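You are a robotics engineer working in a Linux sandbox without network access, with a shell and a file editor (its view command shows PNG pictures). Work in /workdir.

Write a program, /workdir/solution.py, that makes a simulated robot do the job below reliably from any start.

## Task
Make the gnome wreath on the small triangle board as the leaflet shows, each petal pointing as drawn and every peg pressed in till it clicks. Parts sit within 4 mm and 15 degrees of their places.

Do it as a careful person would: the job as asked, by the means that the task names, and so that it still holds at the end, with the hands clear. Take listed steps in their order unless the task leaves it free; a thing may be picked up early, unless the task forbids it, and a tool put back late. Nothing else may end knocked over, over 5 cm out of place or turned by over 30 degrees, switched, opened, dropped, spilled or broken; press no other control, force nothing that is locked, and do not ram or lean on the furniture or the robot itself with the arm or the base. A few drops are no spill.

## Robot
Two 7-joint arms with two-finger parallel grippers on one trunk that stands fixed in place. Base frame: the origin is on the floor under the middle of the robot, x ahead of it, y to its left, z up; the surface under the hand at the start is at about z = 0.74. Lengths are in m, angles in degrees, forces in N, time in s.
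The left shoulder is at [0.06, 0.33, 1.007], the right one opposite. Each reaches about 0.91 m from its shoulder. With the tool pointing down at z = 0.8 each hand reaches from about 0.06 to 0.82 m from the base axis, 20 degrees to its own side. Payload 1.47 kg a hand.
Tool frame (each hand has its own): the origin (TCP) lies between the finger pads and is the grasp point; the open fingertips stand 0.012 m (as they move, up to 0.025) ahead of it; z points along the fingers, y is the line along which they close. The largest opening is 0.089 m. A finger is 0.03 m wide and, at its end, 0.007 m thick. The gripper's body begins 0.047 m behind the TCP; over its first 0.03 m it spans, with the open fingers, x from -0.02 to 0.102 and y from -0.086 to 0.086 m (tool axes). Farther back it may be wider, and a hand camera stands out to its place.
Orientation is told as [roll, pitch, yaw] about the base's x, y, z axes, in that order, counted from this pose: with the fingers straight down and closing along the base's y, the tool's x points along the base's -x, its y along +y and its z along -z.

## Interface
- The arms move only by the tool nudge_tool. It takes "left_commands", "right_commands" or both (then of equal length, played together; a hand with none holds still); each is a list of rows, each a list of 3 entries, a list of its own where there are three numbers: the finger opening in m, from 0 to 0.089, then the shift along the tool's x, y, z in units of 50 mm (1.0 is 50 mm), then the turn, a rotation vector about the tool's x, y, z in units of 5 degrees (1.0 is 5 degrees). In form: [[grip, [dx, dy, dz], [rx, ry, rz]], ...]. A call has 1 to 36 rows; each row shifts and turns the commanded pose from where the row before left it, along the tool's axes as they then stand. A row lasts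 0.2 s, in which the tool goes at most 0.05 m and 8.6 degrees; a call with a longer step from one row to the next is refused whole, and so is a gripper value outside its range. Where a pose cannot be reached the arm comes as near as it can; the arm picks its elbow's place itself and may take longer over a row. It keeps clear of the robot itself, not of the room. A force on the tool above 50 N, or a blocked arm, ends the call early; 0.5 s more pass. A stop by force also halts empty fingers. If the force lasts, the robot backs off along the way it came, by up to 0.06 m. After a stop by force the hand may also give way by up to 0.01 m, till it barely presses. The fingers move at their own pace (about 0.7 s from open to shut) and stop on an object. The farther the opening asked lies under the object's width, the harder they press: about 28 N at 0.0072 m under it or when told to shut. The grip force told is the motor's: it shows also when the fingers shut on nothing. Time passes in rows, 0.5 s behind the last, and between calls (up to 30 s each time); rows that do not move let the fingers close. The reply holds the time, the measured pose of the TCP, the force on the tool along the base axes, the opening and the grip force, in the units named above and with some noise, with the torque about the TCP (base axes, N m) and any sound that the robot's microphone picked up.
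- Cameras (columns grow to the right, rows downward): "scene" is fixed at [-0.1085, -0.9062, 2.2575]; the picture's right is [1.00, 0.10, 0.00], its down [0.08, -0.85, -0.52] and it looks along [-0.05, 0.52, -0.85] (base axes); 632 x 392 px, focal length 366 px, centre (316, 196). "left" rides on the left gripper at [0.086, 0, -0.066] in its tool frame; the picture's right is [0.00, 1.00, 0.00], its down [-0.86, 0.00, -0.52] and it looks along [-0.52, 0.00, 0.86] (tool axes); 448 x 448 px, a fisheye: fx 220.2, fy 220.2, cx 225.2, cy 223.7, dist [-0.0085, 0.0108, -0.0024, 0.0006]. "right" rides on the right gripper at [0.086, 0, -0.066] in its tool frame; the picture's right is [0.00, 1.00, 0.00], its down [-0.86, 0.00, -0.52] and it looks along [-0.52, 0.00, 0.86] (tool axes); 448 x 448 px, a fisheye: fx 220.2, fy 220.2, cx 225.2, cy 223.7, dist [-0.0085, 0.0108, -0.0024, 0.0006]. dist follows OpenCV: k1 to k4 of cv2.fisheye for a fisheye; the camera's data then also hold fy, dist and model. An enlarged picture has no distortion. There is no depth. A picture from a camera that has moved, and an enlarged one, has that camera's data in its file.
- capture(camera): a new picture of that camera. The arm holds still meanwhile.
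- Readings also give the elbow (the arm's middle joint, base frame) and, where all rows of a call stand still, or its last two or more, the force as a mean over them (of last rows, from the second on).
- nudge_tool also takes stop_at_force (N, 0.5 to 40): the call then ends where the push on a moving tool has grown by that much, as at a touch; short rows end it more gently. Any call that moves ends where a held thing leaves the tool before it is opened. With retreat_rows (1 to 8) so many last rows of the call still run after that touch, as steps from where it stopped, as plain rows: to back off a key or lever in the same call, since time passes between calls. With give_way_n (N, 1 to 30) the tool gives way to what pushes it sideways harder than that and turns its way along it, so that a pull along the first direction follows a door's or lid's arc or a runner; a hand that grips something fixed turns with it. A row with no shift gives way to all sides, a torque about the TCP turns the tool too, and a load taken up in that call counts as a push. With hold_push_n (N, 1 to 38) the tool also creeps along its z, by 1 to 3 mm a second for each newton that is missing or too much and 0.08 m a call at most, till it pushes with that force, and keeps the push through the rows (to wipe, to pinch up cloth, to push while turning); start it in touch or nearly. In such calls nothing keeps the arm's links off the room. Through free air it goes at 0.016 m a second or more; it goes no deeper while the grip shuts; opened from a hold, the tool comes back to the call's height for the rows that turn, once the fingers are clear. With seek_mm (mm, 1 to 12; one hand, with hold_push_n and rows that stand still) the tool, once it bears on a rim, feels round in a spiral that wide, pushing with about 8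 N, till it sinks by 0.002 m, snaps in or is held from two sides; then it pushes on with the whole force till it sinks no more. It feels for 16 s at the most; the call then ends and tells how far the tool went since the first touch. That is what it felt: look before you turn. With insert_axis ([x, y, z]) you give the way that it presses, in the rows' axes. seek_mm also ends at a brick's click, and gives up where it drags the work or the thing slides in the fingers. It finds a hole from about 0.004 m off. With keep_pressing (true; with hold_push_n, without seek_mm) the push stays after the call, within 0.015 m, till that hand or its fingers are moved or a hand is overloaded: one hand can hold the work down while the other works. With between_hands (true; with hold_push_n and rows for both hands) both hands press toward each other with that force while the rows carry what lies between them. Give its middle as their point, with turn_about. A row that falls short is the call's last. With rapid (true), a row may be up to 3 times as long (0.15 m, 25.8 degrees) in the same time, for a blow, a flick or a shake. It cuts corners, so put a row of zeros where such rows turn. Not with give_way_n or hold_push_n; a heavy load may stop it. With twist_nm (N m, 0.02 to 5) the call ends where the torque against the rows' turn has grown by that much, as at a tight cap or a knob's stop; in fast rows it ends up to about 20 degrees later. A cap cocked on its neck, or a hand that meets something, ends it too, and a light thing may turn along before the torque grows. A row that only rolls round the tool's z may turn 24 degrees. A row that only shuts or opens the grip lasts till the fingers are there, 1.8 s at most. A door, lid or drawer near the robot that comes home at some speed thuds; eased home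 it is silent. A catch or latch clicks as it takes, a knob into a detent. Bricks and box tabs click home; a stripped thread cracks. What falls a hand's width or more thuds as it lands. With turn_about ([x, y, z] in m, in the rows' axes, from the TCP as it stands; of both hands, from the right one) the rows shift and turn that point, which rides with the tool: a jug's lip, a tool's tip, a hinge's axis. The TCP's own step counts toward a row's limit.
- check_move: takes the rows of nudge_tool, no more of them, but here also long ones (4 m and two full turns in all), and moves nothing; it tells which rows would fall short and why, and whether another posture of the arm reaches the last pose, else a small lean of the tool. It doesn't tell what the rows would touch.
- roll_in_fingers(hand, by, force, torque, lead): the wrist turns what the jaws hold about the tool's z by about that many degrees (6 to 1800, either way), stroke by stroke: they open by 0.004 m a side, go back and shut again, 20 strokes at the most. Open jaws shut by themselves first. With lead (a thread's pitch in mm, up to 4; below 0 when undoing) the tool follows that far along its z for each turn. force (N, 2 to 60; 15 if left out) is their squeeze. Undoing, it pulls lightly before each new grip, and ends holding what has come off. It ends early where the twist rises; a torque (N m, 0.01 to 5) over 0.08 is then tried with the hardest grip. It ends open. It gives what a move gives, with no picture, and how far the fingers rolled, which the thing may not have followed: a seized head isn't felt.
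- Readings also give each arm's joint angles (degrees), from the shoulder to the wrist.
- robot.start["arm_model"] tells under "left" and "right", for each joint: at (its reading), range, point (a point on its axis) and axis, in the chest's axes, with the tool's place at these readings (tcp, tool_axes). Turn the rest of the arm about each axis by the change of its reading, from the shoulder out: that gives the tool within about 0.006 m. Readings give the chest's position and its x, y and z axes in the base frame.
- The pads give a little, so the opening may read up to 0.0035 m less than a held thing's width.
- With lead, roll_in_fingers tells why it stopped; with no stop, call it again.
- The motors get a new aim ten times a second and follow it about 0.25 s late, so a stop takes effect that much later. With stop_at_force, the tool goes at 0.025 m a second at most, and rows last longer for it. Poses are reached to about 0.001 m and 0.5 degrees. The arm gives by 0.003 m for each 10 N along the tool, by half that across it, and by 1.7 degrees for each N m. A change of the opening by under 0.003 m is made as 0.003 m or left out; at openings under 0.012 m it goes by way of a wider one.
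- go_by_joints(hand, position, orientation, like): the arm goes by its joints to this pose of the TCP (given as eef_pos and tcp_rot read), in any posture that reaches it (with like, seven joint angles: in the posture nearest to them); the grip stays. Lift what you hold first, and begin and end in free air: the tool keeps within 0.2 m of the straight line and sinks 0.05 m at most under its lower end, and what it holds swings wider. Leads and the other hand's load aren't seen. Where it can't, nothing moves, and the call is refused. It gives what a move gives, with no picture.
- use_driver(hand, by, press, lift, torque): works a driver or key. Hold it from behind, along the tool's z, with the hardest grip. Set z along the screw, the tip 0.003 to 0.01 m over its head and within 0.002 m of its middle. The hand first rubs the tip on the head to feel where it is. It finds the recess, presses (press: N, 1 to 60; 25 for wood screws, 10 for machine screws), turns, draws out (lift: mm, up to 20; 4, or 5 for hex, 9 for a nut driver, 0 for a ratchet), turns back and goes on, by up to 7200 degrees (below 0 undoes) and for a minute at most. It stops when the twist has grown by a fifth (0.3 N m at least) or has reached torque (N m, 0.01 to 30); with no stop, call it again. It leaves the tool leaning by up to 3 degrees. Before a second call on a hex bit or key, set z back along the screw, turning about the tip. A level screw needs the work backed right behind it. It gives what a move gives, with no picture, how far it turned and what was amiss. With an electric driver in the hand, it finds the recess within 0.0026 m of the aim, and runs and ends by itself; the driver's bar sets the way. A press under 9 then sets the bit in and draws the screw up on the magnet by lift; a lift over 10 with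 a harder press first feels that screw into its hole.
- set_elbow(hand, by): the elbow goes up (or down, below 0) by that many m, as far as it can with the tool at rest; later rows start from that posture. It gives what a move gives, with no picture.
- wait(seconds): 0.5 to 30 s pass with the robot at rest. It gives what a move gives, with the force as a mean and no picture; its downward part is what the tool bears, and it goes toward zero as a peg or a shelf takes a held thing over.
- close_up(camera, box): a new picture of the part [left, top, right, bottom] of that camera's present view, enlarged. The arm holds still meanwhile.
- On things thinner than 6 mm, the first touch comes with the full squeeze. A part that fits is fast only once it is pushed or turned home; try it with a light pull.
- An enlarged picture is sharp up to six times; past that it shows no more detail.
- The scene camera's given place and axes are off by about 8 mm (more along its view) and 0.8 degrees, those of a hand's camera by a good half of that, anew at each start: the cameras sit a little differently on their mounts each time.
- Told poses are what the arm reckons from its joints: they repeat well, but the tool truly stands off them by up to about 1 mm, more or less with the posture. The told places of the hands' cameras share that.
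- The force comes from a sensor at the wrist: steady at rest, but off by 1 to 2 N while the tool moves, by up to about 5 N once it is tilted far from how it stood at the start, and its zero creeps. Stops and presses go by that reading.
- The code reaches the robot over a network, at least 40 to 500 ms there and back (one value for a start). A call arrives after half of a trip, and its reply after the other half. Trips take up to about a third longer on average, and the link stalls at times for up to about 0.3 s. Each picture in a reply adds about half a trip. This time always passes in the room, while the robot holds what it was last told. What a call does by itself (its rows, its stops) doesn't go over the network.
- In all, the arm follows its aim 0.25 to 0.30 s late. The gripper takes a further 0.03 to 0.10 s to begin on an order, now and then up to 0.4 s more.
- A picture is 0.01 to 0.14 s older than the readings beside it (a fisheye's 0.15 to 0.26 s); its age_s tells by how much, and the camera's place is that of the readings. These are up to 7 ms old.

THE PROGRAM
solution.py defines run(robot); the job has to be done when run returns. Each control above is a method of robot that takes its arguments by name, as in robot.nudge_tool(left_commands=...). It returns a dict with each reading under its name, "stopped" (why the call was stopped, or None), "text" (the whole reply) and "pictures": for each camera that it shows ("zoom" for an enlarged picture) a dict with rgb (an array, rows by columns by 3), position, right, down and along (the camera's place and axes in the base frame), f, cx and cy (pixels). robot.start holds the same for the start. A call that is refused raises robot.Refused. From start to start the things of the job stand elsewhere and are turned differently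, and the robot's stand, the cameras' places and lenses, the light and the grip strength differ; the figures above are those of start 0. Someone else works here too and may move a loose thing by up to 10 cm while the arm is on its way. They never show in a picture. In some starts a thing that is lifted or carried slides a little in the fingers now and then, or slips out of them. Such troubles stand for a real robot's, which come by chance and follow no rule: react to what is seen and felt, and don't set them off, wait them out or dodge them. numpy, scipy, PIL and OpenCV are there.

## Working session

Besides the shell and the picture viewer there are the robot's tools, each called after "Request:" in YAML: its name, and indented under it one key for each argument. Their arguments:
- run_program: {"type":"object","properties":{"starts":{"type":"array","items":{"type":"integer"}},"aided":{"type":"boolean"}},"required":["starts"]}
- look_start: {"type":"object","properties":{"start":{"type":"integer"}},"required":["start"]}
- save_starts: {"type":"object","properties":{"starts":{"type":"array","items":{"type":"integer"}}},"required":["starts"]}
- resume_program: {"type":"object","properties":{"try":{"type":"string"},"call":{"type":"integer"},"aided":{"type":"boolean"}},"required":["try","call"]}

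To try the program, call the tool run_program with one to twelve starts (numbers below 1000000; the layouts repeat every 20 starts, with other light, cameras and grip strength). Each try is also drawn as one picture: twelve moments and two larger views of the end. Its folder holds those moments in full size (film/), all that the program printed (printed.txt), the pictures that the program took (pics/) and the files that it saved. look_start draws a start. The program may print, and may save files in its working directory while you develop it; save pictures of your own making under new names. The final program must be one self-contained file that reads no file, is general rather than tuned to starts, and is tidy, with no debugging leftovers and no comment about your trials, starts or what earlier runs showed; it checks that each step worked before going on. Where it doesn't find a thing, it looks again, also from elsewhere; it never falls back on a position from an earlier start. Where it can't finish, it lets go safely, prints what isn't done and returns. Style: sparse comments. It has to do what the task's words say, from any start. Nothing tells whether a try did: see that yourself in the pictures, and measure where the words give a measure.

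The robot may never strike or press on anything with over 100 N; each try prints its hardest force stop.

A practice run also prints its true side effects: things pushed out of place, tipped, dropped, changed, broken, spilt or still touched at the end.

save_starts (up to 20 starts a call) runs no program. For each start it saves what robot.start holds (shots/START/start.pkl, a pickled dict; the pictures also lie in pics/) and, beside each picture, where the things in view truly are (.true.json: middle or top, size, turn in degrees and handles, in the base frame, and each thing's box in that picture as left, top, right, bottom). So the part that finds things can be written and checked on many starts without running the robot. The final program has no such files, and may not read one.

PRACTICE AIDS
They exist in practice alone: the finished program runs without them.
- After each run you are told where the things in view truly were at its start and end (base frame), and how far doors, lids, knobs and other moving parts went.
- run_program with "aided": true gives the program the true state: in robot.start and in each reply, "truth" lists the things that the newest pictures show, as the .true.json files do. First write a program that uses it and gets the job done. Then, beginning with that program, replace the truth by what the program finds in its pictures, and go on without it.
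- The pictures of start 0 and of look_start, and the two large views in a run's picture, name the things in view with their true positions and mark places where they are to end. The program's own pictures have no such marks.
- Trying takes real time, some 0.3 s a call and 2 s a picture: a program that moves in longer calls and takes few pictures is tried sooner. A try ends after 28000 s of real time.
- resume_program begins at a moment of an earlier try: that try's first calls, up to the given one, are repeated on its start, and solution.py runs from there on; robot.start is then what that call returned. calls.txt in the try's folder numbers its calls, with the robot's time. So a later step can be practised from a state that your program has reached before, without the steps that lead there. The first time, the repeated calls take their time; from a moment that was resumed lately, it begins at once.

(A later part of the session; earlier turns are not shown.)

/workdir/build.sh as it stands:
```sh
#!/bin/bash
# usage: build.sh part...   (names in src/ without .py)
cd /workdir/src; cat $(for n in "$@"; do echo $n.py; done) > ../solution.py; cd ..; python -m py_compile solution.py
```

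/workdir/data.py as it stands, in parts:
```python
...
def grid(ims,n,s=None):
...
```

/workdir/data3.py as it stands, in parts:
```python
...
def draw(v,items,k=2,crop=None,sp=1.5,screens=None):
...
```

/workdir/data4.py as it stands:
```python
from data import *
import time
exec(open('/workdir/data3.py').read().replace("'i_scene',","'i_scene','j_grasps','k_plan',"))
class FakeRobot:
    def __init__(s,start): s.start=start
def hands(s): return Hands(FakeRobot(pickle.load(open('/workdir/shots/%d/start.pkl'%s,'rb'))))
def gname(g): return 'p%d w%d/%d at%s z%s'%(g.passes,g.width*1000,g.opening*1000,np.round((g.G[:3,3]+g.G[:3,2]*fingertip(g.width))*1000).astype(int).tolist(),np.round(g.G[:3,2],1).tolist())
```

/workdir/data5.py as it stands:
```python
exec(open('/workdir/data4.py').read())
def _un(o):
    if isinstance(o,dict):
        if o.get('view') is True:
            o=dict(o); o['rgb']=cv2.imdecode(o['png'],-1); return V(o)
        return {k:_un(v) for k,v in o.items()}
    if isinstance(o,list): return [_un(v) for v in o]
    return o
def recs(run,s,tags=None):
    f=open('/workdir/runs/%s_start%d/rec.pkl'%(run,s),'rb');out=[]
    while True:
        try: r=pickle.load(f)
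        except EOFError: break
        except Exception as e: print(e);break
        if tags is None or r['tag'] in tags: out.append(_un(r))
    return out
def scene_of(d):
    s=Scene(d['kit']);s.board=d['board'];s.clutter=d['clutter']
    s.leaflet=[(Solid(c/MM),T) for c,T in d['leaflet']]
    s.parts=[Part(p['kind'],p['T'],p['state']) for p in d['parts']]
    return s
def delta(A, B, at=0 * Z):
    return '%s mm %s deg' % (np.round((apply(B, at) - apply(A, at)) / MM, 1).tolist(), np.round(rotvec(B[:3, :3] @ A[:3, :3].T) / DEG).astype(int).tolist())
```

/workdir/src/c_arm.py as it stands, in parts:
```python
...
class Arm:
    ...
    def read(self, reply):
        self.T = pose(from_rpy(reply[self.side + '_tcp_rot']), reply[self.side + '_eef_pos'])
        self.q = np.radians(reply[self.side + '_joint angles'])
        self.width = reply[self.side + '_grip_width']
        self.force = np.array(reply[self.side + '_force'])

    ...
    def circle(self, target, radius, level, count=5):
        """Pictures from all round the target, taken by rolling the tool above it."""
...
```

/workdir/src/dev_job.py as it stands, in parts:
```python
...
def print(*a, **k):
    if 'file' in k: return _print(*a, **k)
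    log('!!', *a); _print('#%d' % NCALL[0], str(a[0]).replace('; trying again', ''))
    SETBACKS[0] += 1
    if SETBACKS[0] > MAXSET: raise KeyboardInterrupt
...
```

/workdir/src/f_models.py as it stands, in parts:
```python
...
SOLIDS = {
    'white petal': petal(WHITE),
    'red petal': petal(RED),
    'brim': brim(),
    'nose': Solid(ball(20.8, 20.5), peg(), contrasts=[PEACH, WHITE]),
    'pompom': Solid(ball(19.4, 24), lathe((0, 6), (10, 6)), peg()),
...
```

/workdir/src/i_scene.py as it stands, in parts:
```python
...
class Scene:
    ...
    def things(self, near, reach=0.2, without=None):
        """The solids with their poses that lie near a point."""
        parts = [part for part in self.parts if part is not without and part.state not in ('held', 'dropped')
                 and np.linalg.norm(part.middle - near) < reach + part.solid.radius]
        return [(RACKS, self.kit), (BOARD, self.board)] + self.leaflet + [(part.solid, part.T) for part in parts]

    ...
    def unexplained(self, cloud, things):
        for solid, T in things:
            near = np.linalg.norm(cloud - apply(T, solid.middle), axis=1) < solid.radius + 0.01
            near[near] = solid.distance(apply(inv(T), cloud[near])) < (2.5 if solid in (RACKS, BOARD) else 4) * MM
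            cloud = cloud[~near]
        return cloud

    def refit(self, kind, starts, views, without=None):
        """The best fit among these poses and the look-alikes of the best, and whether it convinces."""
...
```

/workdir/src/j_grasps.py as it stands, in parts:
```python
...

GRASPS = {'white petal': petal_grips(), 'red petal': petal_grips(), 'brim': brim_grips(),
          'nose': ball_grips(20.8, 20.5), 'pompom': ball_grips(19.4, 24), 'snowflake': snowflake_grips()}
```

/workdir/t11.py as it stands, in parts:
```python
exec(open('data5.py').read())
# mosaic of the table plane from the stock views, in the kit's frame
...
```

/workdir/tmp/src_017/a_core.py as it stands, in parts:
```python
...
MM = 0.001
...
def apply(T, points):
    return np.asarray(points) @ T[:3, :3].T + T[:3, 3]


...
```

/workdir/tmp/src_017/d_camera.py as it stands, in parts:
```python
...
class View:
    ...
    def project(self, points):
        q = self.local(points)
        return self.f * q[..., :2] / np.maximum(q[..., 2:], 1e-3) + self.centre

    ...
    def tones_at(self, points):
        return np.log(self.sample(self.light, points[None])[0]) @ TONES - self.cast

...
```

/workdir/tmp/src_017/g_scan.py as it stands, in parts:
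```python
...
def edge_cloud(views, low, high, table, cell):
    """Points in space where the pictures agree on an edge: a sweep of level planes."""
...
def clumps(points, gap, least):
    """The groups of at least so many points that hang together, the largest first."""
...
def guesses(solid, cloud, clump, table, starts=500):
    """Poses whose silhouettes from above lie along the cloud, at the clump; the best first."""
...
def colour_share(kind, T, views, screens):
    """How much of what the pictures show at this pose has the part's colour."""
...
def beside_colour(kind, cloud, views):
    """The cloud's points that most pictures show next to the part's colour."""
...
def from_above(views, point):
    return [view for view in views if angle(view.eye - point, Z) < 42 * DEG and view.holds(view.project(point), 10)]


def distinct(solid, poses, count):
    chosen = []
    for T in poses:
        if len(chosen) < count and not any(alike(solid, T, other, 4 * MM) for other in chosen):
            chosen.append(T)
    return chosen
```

View /workdir/tmp/a.png

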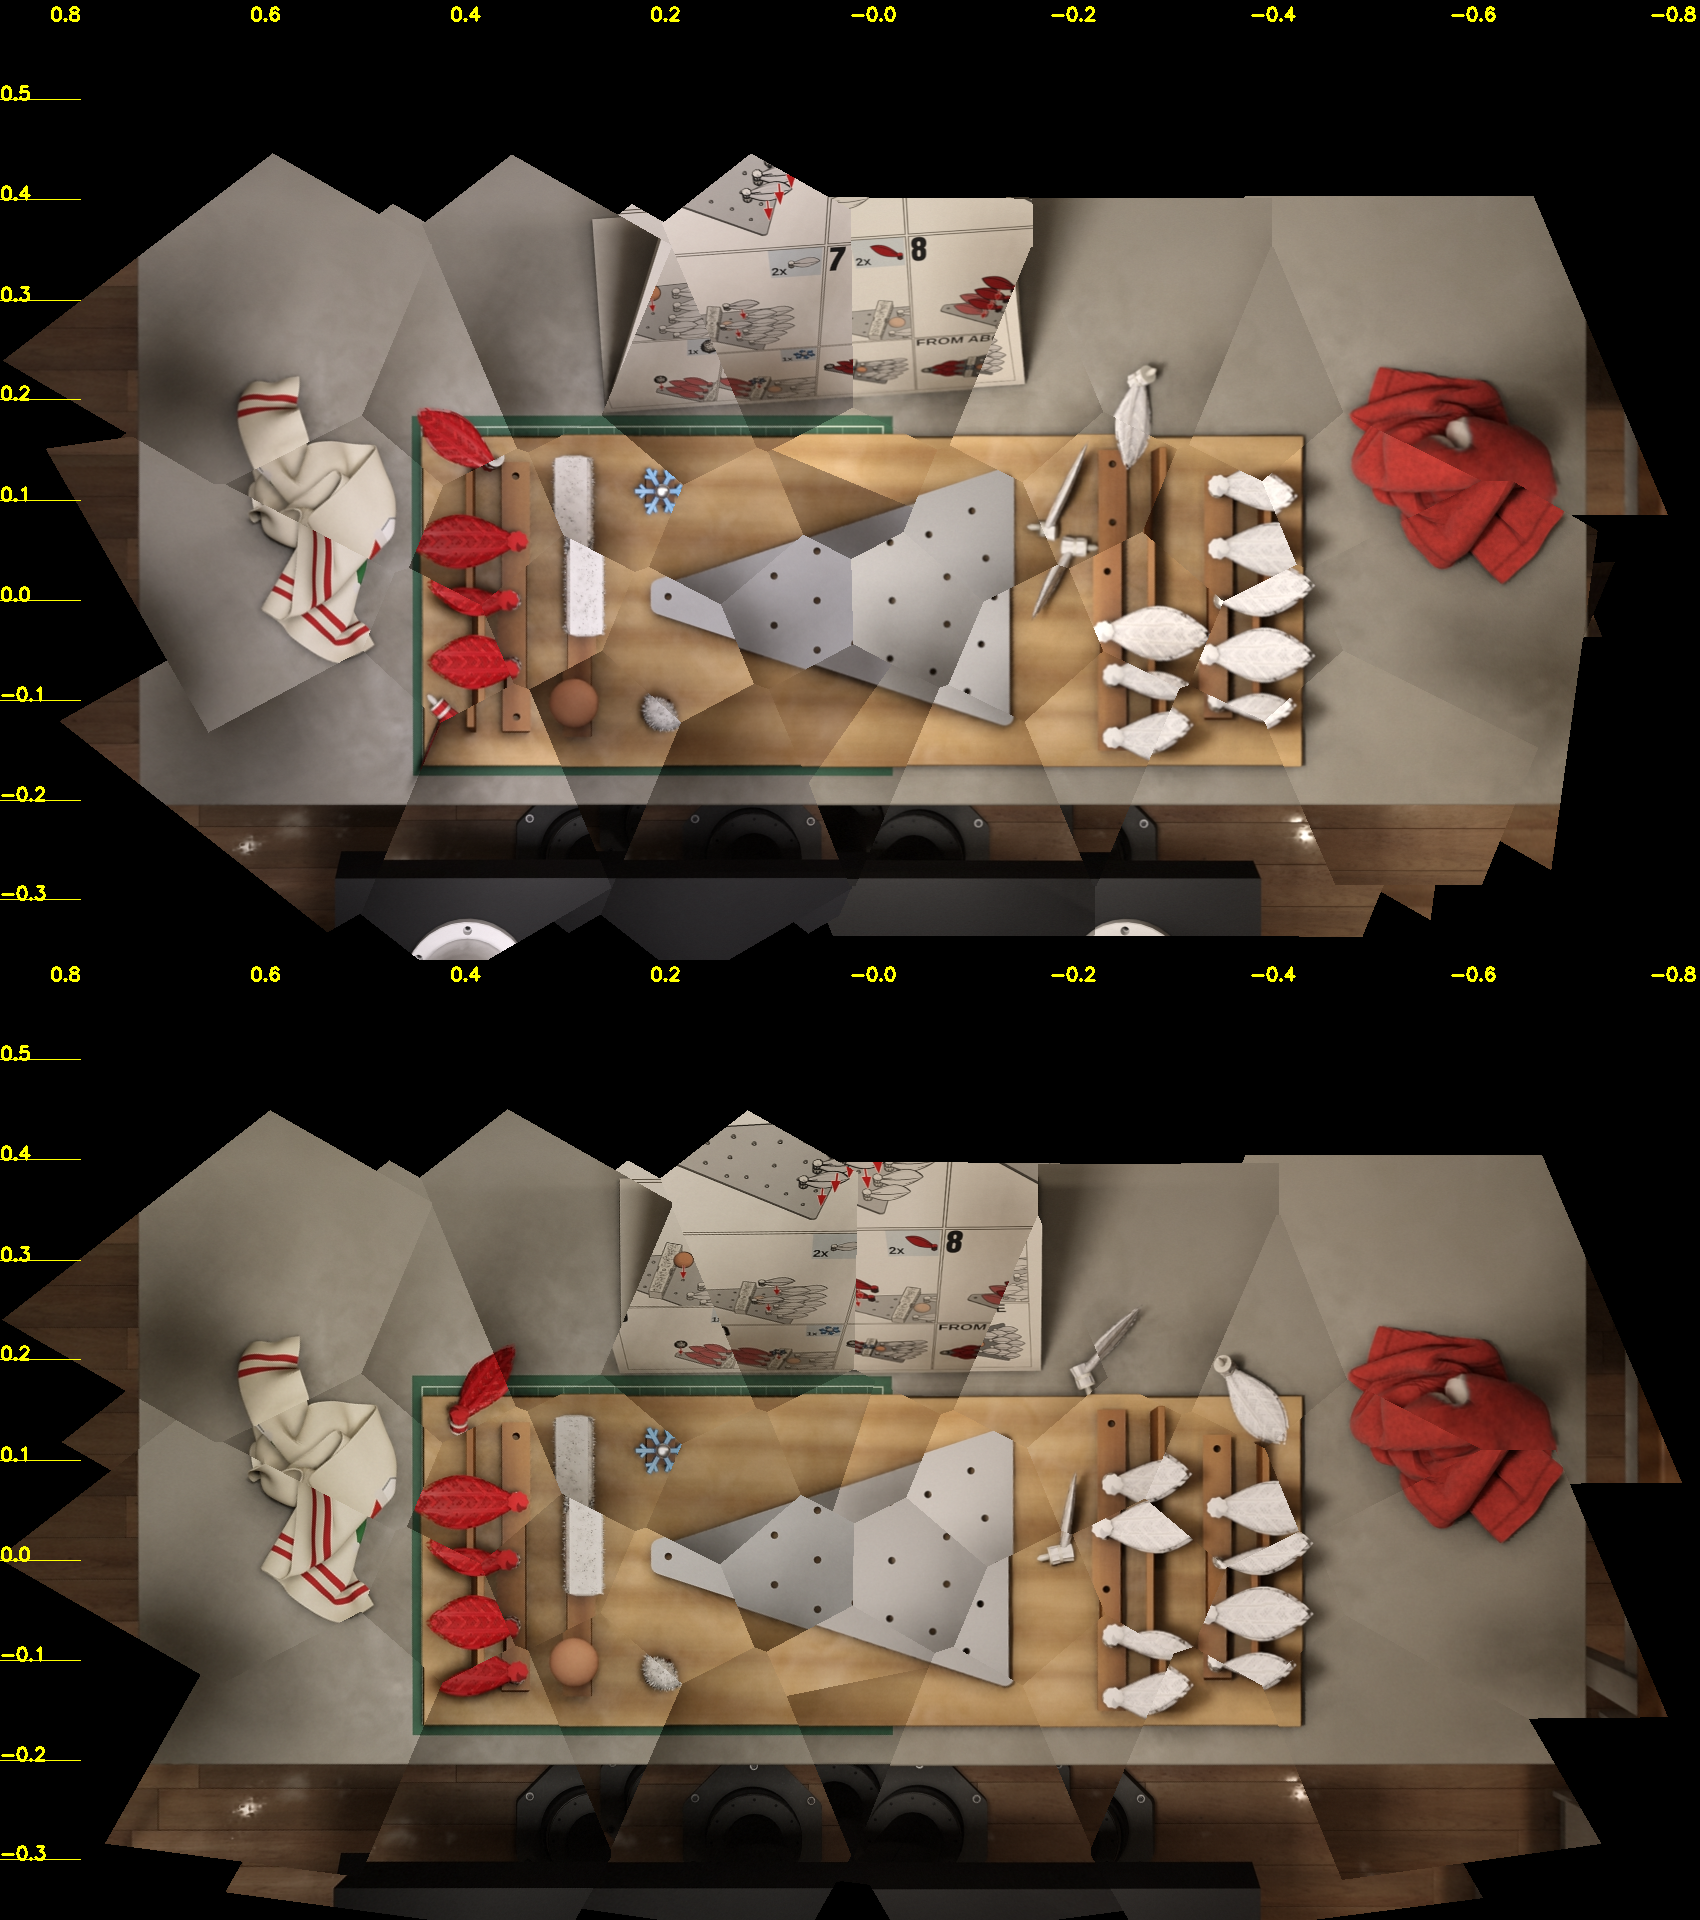

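```bash
cd /workdir && export OMP_NUM_THREADS=1 OPENBLAS_NUM_THREADS=1 && cat > t12.py <<'E'
exec(open('data5.py').read())
r=recs('019',31,['stock'])[0];sc=scene_of(r['scene']);views=r['views']
spot=np.array([.696,-.314,.759])
middle,span=apply(sc.kit,[.07,0,0]),np.array([.29,.56])
cloud=edge_cloud(views,spot[:2]-.1,spot[:2]+.1,sc.table,1.25*MM)
print(len(cloud));cloud=cloud[cloud[:,2]>sc.table+2.5*MM];print(len(cloud))
cloud=sc.unexplained(cloud,sc.things(middle,1));print(len(cloud))
col=beside_colour('white petal',cloud,views);print(len(col),[len(c) for c in clumps(col,7*MM,5)],[len(c) for c in clumps(cloud,7*MM,5)])
vs=from_above(views,spot);ims=[]
for cl in clumps(col,7*MM,10):
    solid=SOLIDS['white petal'];nearby=col[cKDTree(cl).query(col)[0]<solid.radius]
    starts=distinct(solid,guesses(solid,nearby,cl,sc.table),8)
    fit,sure=sc.refit('white petal',starts,from_above(views,cl.mean(0)))
    print(len(cl),apply(fit.T,solid.middle),fit.score,sure,colour_share('white petal',fit.T,vs,[]))
    break
for v in vs:
    im=draw(v,[(solid,fit.T)],2,crop=.075);ims.append(im)
for v in vs:
    im=v.rgb.copy()
    im=cv2.resize(im,None,fx=3,fy=3,interpolation=cv2.INTER_CUBIC)
    for p in v.project(cloud): cv2.circle(im,(int(p[0]*3+1),int(p[1]*3+1)),1,(255,0,0),-1)
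    for p in v.project(col): cv2.circle(im,(int(p[0]*3+1),int(p[1]*3+1)),1,(0,255,0),-1)
    c=(v.project(spot)*3).astype(int);ims.append(cv2.getRectSubPix(im,(450,450),(int(c[0]),int(c[1]))))
cv2.imwrite('tmp/a.png',grid(ims,len(vs),300)[...,::-1]);print(vs[0].cast,[v.tones_at(spot[None]).round(2) for v in vs])
E
timeout 500 python t12.py
```

```text
2070
1969
521
76 [37, 22, 10, 5] [134, 57, 39, 37, 31, 31, 22, 22, 16, 14, 14, 12, 11, 11, 10, 9, 8, 7, 6, 6, 5]
37 [ 0.66145329 -0.2638082   0.76729024] 0.12932736741989745 False 0.9512485136741974
[0.         0.05088854 0.04891491] [array([[4.31, 0.07, 0.13]]), array([[4.51, 0.04, 0.1 ]]), array([[4.65, 0.03, 0.08]]), array([[4.68, 0.07, 0.09]]), array([[4.78, 0.06, 0.09]]), array([[4.36, 0.04, 0.07]])]
```

View /workdir/tmp/a.png

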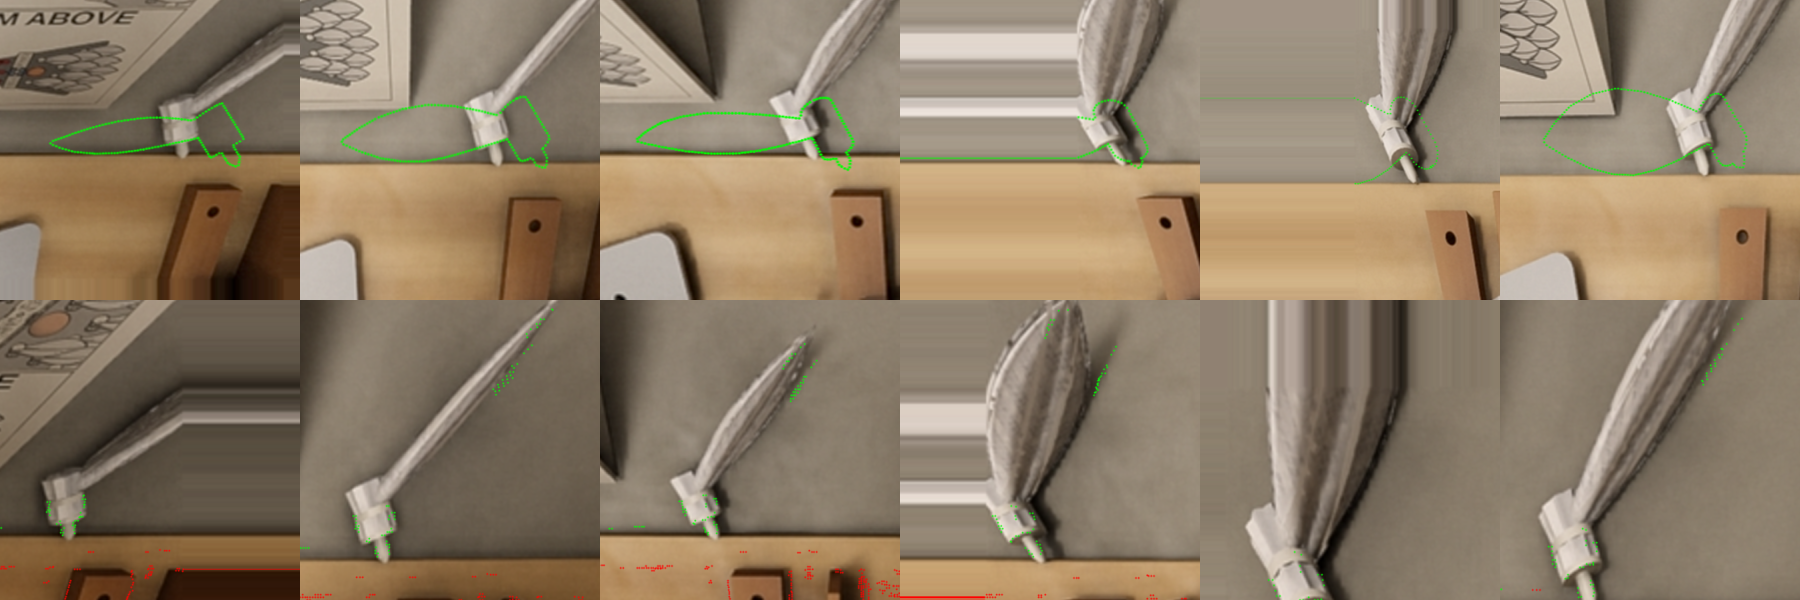

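```bash
cd /workdir; wc -l src/*; cat mk.sh
```

```text
   105 src/a_core.py
   120 src/b_shapes.py
   268 src/c_arm.py
   108 src/d_camera.py
    31 src/dev_collect.py
    47 src/dev_collect2.py
    16 src/dev_collect3.py
    41 src/dev_ho.py
    77 src/dev_job.py
    32 src/dev_log.py
     3 src/dev_special.py
     3 src/dev_tab.py
    82 src/e_track.py
   114 src/f_models.py
   139 src/g_scan.py
    71 src/h_setup.py
   210 src/i_scene.py
    82 src/j_grasps.py
   197 src/k_plan.py
   440 src/l_job.py
  2186 total
./build.sh a_core b_shapes c_arm d_camera e_track f_models g_scan h_setup i_scene j_grasps k_plan l_job "$@"
```

```bash
cd /workdir; cat src/a_core.py src/c_arm.py
```

```text
"""Builds the gnome wreath: finds the kit and its parts with the hand cameras, plans grasps and
hand-overs against a model of the table, and presses each peg in until it clicks."""
from collections import namedtuple
from functools import cached_property, lru_cache

import cv2
import numpy as np
from scipy import ndimage
from scipy.optimize import least_squares
from scipy.sparse import coo_matrix
from scipy.sparse.csgraph import connected_components
from scipy.spatial import ConvexHull, cKDTree
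from scipy.spatial.transform import Rotation

MM = 0.001
DEG = np.pi / 180
X, Y, Z = np.eye(3)


# ---------------------------------------------------------------- geometry

def unit(v):
    return v / (np.linalg.norm(v, axis=-1, keepdims=True) + 1e-12)


def rot(v):
    return cv2.Rodrigues(np.asarray(v, float))[0]


def rotvec(R):
    return cv2.Rodrigues(np.ascontiguousarray(R[:3, :3]))[0].ravel()


def pose(R=None, p=(0, 0, 0)):
    T = np.eye(4)
    T[:3, 3] = p
    if R is not None:
        T[:3, :3] = R
    return T


def shift(p):
    return pose(None, p)


def twist(v):
    """Pose from a shift and a rotation vector."""
    return pose(rot(v[3:6]), v[:3])


def inv(T):
    return pose(T[:3, :3].T, -T[:3, :3].T @ T[:3, 3])


def apply(T, points):
    return np.asarray(points) @ T[:3, :3].T + T[:3, 3]


def blend(A, B, share):
    step = inv(A) @ B
    return A @ twist(share * np.r_[step[:3, 3], rotvec(step)])


def between(a, b):
    """The smallest rotation vector that turns direction a into b."""
    axis = np.cross(a, b)
    if np.linalg.norm(axis) < 1e-9:
        axis = np.cross(a, X if abs(a[0]) < 0.9 else Y)
    return unit(axis) * np.arccos(np.clip(a @ b, -1, 1))


def angle(a, b):
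    return np.arccos(np.clip(unit(a) @ unit(b), -1, 1))


def wrap(a):
    return (a + np.pi) % (2 * np.pi) - np.pi


def heading(yaw):
    return np.array([np.cos(yaw), np.sin(yaw), 0.0])


TOOL_DOWN = np.diag([-1.0, 1.0, -1.0])


def tool_rotation(yaw, lean=(0, 0, 0)):
    return rot(lean) @ rot(Z * yaw) @ TOOL_DOWN


def yaw_and_lean(R):
    lean = between(-Z, R[:3, 2])
    flat = rot(-lean) @ R[:3, :3] @ TOOL_DOWN
    return np.arctan2(flat[1, 0], flat[0, 0]), lean


def from_rpy(rpy):
    r, p, y = np.radians(rpy)
    return rot(Z * y) @ rot(Y * p) @ rot(X * r) @ TOOL_DOWN


def to_rpy(R):
    M = R[:3, :3] @ TOOL_DOWN
    return np.degrees([np.arctan2(M[2, 1], M[2, 2]), -np.arcsin(np.clip(M[2, 0], -1, 1)),
                       np.arctan2(M[1, 0], M[0, 0])]).tolist()


# ---------------------------------------------------------------- arms

FULL_OPEN = 0.089
GIVE_PER_NEWTON = np.array([0.3, 0.3, 0.5]) * MM
REST_JOINTS = [-35, -22, 0, 124, 0, 78, -125]


def roll_between(start, goal):
    return wrap(yaw_and_lean(goal)[0] - yaw_and_lean(start)[0])


def straight_way(start, goal, roll, count):
    (yaw, lean), last_lean = yaw_and_lean(start), yaw_and_lean(goal)[1]
    return [pose(tool_rotation(yaw + s * roll, lean + s * (last_lean - lean)), (1 - s) * start[:3, 3] + s * goal[:3, 3])
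            for s in np.arange(1, count + 1) / count]


class Setback(Exception):
    """A step that didn't work as meant."""


class Kinematics:
    def __init__(self, model, chest):
        self.zero = np.radians(model['at'])
        self.limits = np.radians(model['range'])
        self.points = apply(chest, model['point'])
        self.axes = unit(np.array(model['axis']) @ chest[:3, :3].T)
        self.tool = chest @ pose(rot(rotvec(np.array(model['tool_axes']).T)), model['tcp'])
        self.shoulder = self.points[0]

    def forward(self, q):
        R, t = np.eye(3), np.zeros(3)
        points, axes = np.empty((7, 3)), np.empty((7, 3))
        for k in range(7):
            points[k], axes[k] = R @ self.points[k] + t, R @ self.axes[k]
            R = R @ rot(self.axes[k] * (q[k] - self.zero[k]))
            t = points[k] - R @ self.points[k]
        return pose(R, t) @ self.tool, points, axes

    def solve(self, goal, q):
        """Joint angles near q that reach the goal, or None. The wrist's roll is left unlimited."""
        low, high = np.r_[self.limits[:6, 0] + 0.06, -np.inf], np.r_[self.limits[:6, 1] - 0.06, np.inf]
        for _ in range(25):
            T, points, axes = self.forward(q)
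            error = np.r_[goal[:3, 3] - T[:3, 3], 0.3 * rotvec(goal[:3, :3] @ T[:3, :3].T)]
            if np.linalg.norm(error) < MM:
                return q
            J = np.r_[np.cross(axes, T[:3, 3] - points).T, 0.3 * axes.T]
            for _ in range(2):
                step = J.T @ np.linalg.solve(J @ J.T + 2e-4 * np.eye(6), error)
                J = J * ~((q <= low) & (step < 0) | (q >= high) & (step > 0))
            q = np.clip(q + step * min(1.0, 0.5 / np.abs(step).max()), low, high)
        return None


class Arm:
    def __init__(self, hands, side):
        self.hands, self.side = hands, side
        self.sign = 1 if side == 'left' else -1
        start = hands.robot.start
        chest = pose(np.array(start['chest axes']).T, start['chest position'])
        self.kin = Kinematics(start['arm_model'][side], chest)
        self.mount, self.cast = CAMERA_MOUNT, np.zeros(3)
        self.opening = FULL_OPEN
        self.read(start)
        self.aim, self.idle_force = self.T, self.force
        self.part = self.grasp = None
        self.rest = pose(tool_rotation(self.sign * 90 * DEG), [0.36, self.sign * 0.54, 1.05])

    @property
    def other(self):
        return self.hands.left if self.side == 'right' else self.hands.right

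    def read(self, reply):
        self.T = pose(from_rpy(reply[self.side + '_tcp_rot']), reply[self.side + '_eef_pos'])
        self.q = np.radians(reply[self.side + '_joint angles'])
        self.width = reply[self.side + '_grip_width']
        self.force = np.array(reply[self.side + '_force'])

    def joints_at(self, goal, start, q):
        """The joint angles after the straight way from start to goal, with no limit to the wrist's roll."""
        for T in straight_way(start, goal, 0, 3):
            q = self.kin.solve(T, q)
            if q is None:
                return None
        return q + np.eye(7)[6] * self.sign * roll_between(start, goal)

    def strain(self, T):
        """How awkward the pose is for this arm; infinite out of reach."""
        q = self.joints_at(T, self.rest, np.radians(REST_JOINTS))
        if q is None:
            return np.inf
        elbow, wrist, roll = np.degrees([q[3], q[5], abs(wrap(q[6]))])
        return (max(roll - 125, 0) / 30) ** 2 + (max(50 - elbow, elbow - 155, 0) / 15) ** 2 + (max(15 - wrist, wrist - 140, 0) / 25) ** 2

    def over(self, T, level):
        """The pose raised to this level, and drawn in as far as the arm needs."""
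        raised, inward = shift(Z * max(level - T[2, 3], 0)) @ T, -heading(self.bearing(T[:3, 3]))
        for pull in (0, 0.03, 0.06, 0.1, 0.15) if level > T[2, 3] else ():
            q = self.joints_at(shift(pull * inward) @ raised, self.rest, np.radians(REST_JOINTS))
            if q is not None and q[3] > 35 * DEG:
                return shift(pull * inward) @ raised
        return raised

    def path(self, start, goal, step=0.04):
        """Poses on the straight way to the goal, rolling the way that the wrist allows."""
        roll, length = roll_between(start, goal), np.linalg.norm(goal[:3, 3] - start[:3, 3])
        lean = np.linalg.norm(yaw_and_lean(goal)[1] - yaw_and_lean(start)[1])
        if np.hypot(roll, lean) > 10 * DEG or length > 0.15:
            q = self.joints_at(goal, self.aim, self.q)
            wrist = self.q[6] + self.sign * roll if q is None else q[6]
            if abs(wrist) > 185 * DEG:
                roll -= 2 * np.pi * np.sign(wrist) * self.sign
        return straight_way(start, goal, roll, int(np.ceil(max(length / step, np.hypot(roll, lean) / (8 * DEG), 1))))

    def rows(self, poses):
        rows, last = [], self.aim
        for T in poses:
            step = inv(last) @ T
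            rows.append([self.opening, (step[:3, 3] / 0.05).tolist(), (rotvec(step) / (5 * DEG)).tolist()])
            last = T
        return rows

    def play(self, poses, **options):
        """Sends the poses as rows; tells whether they all ran without a stop."""
        for batch in (poses[k:k + 36] for k in range(0, len(poses), 36)):
            reply = self.hands.call('nudge_tool', **{self.side + '_commands': self.rows(batch)}, **options)
            # The rows are steps from the robot's own aim, which can only be guessed from the readings.
            upset = reply['stopped'] or 'out of reach' in reply['text'] or 'hold_push_n' in options
            self.aim = self.T if upset else blend(batch[-1], self.T, 0.4)
            if self.part and self.width < 0.5 * MM:
                raise Setback(f'the {self.part.kind} slipped out')
            if reply['stopped']:
                return False
        return True

    def is_at(self, T, distance=3 * MM, turn=2 * DEG):
        error = inv(self.T) @ T
        return np.linalg.norm(error[:3, 3]) < distance and np.linalg.norm(rotvec(error)) < turn

    def move(self, goal, step=0.04, rest=0, **options):
        return self.play(self.path(self.aim, goal, step) + [goal] * rest, **options)

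    def back_off(self, distance):
        return self.move(self.aim @ shift(-distance * Z), step=0.025)

    def touch_down(self, goal):
        self.idle_force = self.force
        self.move(goal, step=2.5 * MM, stop_at_force=6)

    def bear_down(self, newtons):
        """Lets the arm's own give bring the force to so much, straight down."""
        self.move(shift((self.force - self.idle_force - newtons * Z) * GIVE_PER_NEWTON) @ self.aim, rest=1)

    def push_home(self, goal, most=38):
        """Pushes down ever harder till it clicks, but only gently while well above the goal."""
        clicks = self.hands.clicks
        self.touch_down(goal)
        for _ in range(12):
            push, height = (self.force - self.idle_force)[2], (self.T - goal)[2, 3] / MM
            limit = min(most, np.interp(height, (5, 7, 16, 20), (most, 15, 15, -5)))
            if self.hands.clicks > clicks or height < -6 or push > limit:
                break
            self.bear_down(min(push + 9, 44))
        if push > 3:
            self.bear_down(0)
        self.aim = self.T

    def set_opening(self, opening):
        self.opening = float(np.clip(opening, 0, FULL_OPEN))
        return self.play([self.aim] * 3)

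    def look(self, target, radius):
        """An enlarged picture of what lies within radius of the target."""
        q = apply(inv(self.T @ self.mount), target)
        lens = self.hands.robot.start['pictures'][self.side]
        centre = np.array([lens['cx'], lens['cy']])
        half = np.clip(lens['f'] * np.arctan(radius / np.linalg.norm(q)), 38, 135)
        offset = unit(q[:2]) * min(lens['f'] * angle(q, Z), 180)
        while np.hypot(*(np.abs(offset) + half)) > 243 or np.abs(offset).max() + half > 218:
            offset, half = 0.99 * offset, max(0.97 * half, 38)
        box = [int(v) for v in np.r_[centre + offset - half, centre + offset + half]]
        reply = self.hands.call('close_up', camera=self.side, box=box)
        hands = [(arm.T, arm.width) for arm in (self, self.other)]
        return View(reply['pictures']['zoom'], self.side, self.T, self.mount, hands, self.cast)

    def facing(self, target, yaw, distance, slant, lean=(0, 0, 0)):
        """The tool pose that puts the target this far from the camera, slant off the tool's axis."""
        R = tool_rotation(yaw, lean)
        seen = CAMERA_MOUNT[:3, 3] + distance * np.array([-np.sin(slant), 0, np.cos(slant)])
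        return pose(R, target - R @ seen)

    def bearing(self, point):
        d = point - self.kin.shoulder
        return np.arctan2(d[1], d[0])

    def upright(self, point, yaw):
        """The upright tool pose nearest to the point within easy reach."""
        out = (point - self.kin.shoulder) * [1, 1, 0]
        return pose(tool_rotation(yaw), point - out + unit(out) * np.clip(np.linalg.norm(out), 0.24, 0.665))

    def fly_over(self, eyes):
        """Pictures straight down from these places, at the yaw that reaches them best."""
        def poses(yaw):
            return [eye - tool_rotation(yaw) @ CAMERA_MOUNT[:3, 3] for eye in eyes]

        def strain(yaw):
            out = np.linalg.norm((poses(yaw) - self.kin.shoulder)[:, :2], axis=1)
            return max(0, out.max() - 0.62) + max(0, 0.28 - out.min()) + 0.01 * abs(wrap(yaw - yaw_and_lean(self.aim)[0]))

        yaw = min(self.sign * np.arange(0, 271, 30) * DEG, key=strain)
        views = []
        for point in poses(yaw):
            self.move(self.upright(point, yaw), rest=2)
            views.append(self.look((self.T @ self.mount)[:3, 3] - 0.3 * Z, 0.16))
        return views

    def circle(self, target, radius, level, count=5):
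        """Pictures from all round the target, taken by rolling the tool above it."""
        yaws = self.sign * np.linspace(10, 290, count) * DEG
        views = []
        for yaw in yaws[::-1] if self.q[6] > 0 else yaws:
            self.move(self.upright(np.r_[target[:2], level], yaw), rest=2)
            views.append(self.look(target, radius))
        return views

    @property
    def is_twisted(self):
        return abs(self.q[2]) > 55 * DEG or self.q[1] < -50 * DEG

    def park(self):
        """Goes out of the way and sets the elbow upright, which drifts from move to move."""
        if not self.is_at(self.rest, 0.02):
            self.move(self.rest)
        if np.abs(self.q - np.radians(REST_JOINTS)).max() > 30 * DEG:
            self.hands.call('go_by_joints', hand=self.side, position=self.rest[:3, 3].tolist(),
                            orientation=to_rpy(self.rest), like=REST_JOINTS)
            self.aim = self.T


class Hands:
    def __init__(self, robot):
        self.robot = robot
        self.calls = self.clicks = self.caught = 0
        self.last_pop = np.zeros(3)
        self.left, self.right = Arm(self, 'left'), Arm(self, 'right')

    def __iter__(self):
        return iter((self.left, self.right))

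    def call(self, control, **arguments):
        self.calls += 1
        try:
            reply = getattr(self.robot, control)(**arguments)
        except self.robot.Refused as refusal:
            raise Setback(f'{control} was refused ({refusal})') from refusal
        if 'left_eef_pos' in reply:
            for arm in self:
                arm.read(reply)
        heard = str(reply.get('heard'))
        clicks = heard.count('snap') + heard.count('click')
        self.clicks += clicks
        self.caught += clicks - heard.count('pop')
        if 'pop' in heard:
            self.last_pop = min((arm.T[:3, 3] for arm in self), key=lambda point: point[2])
        return reply
```

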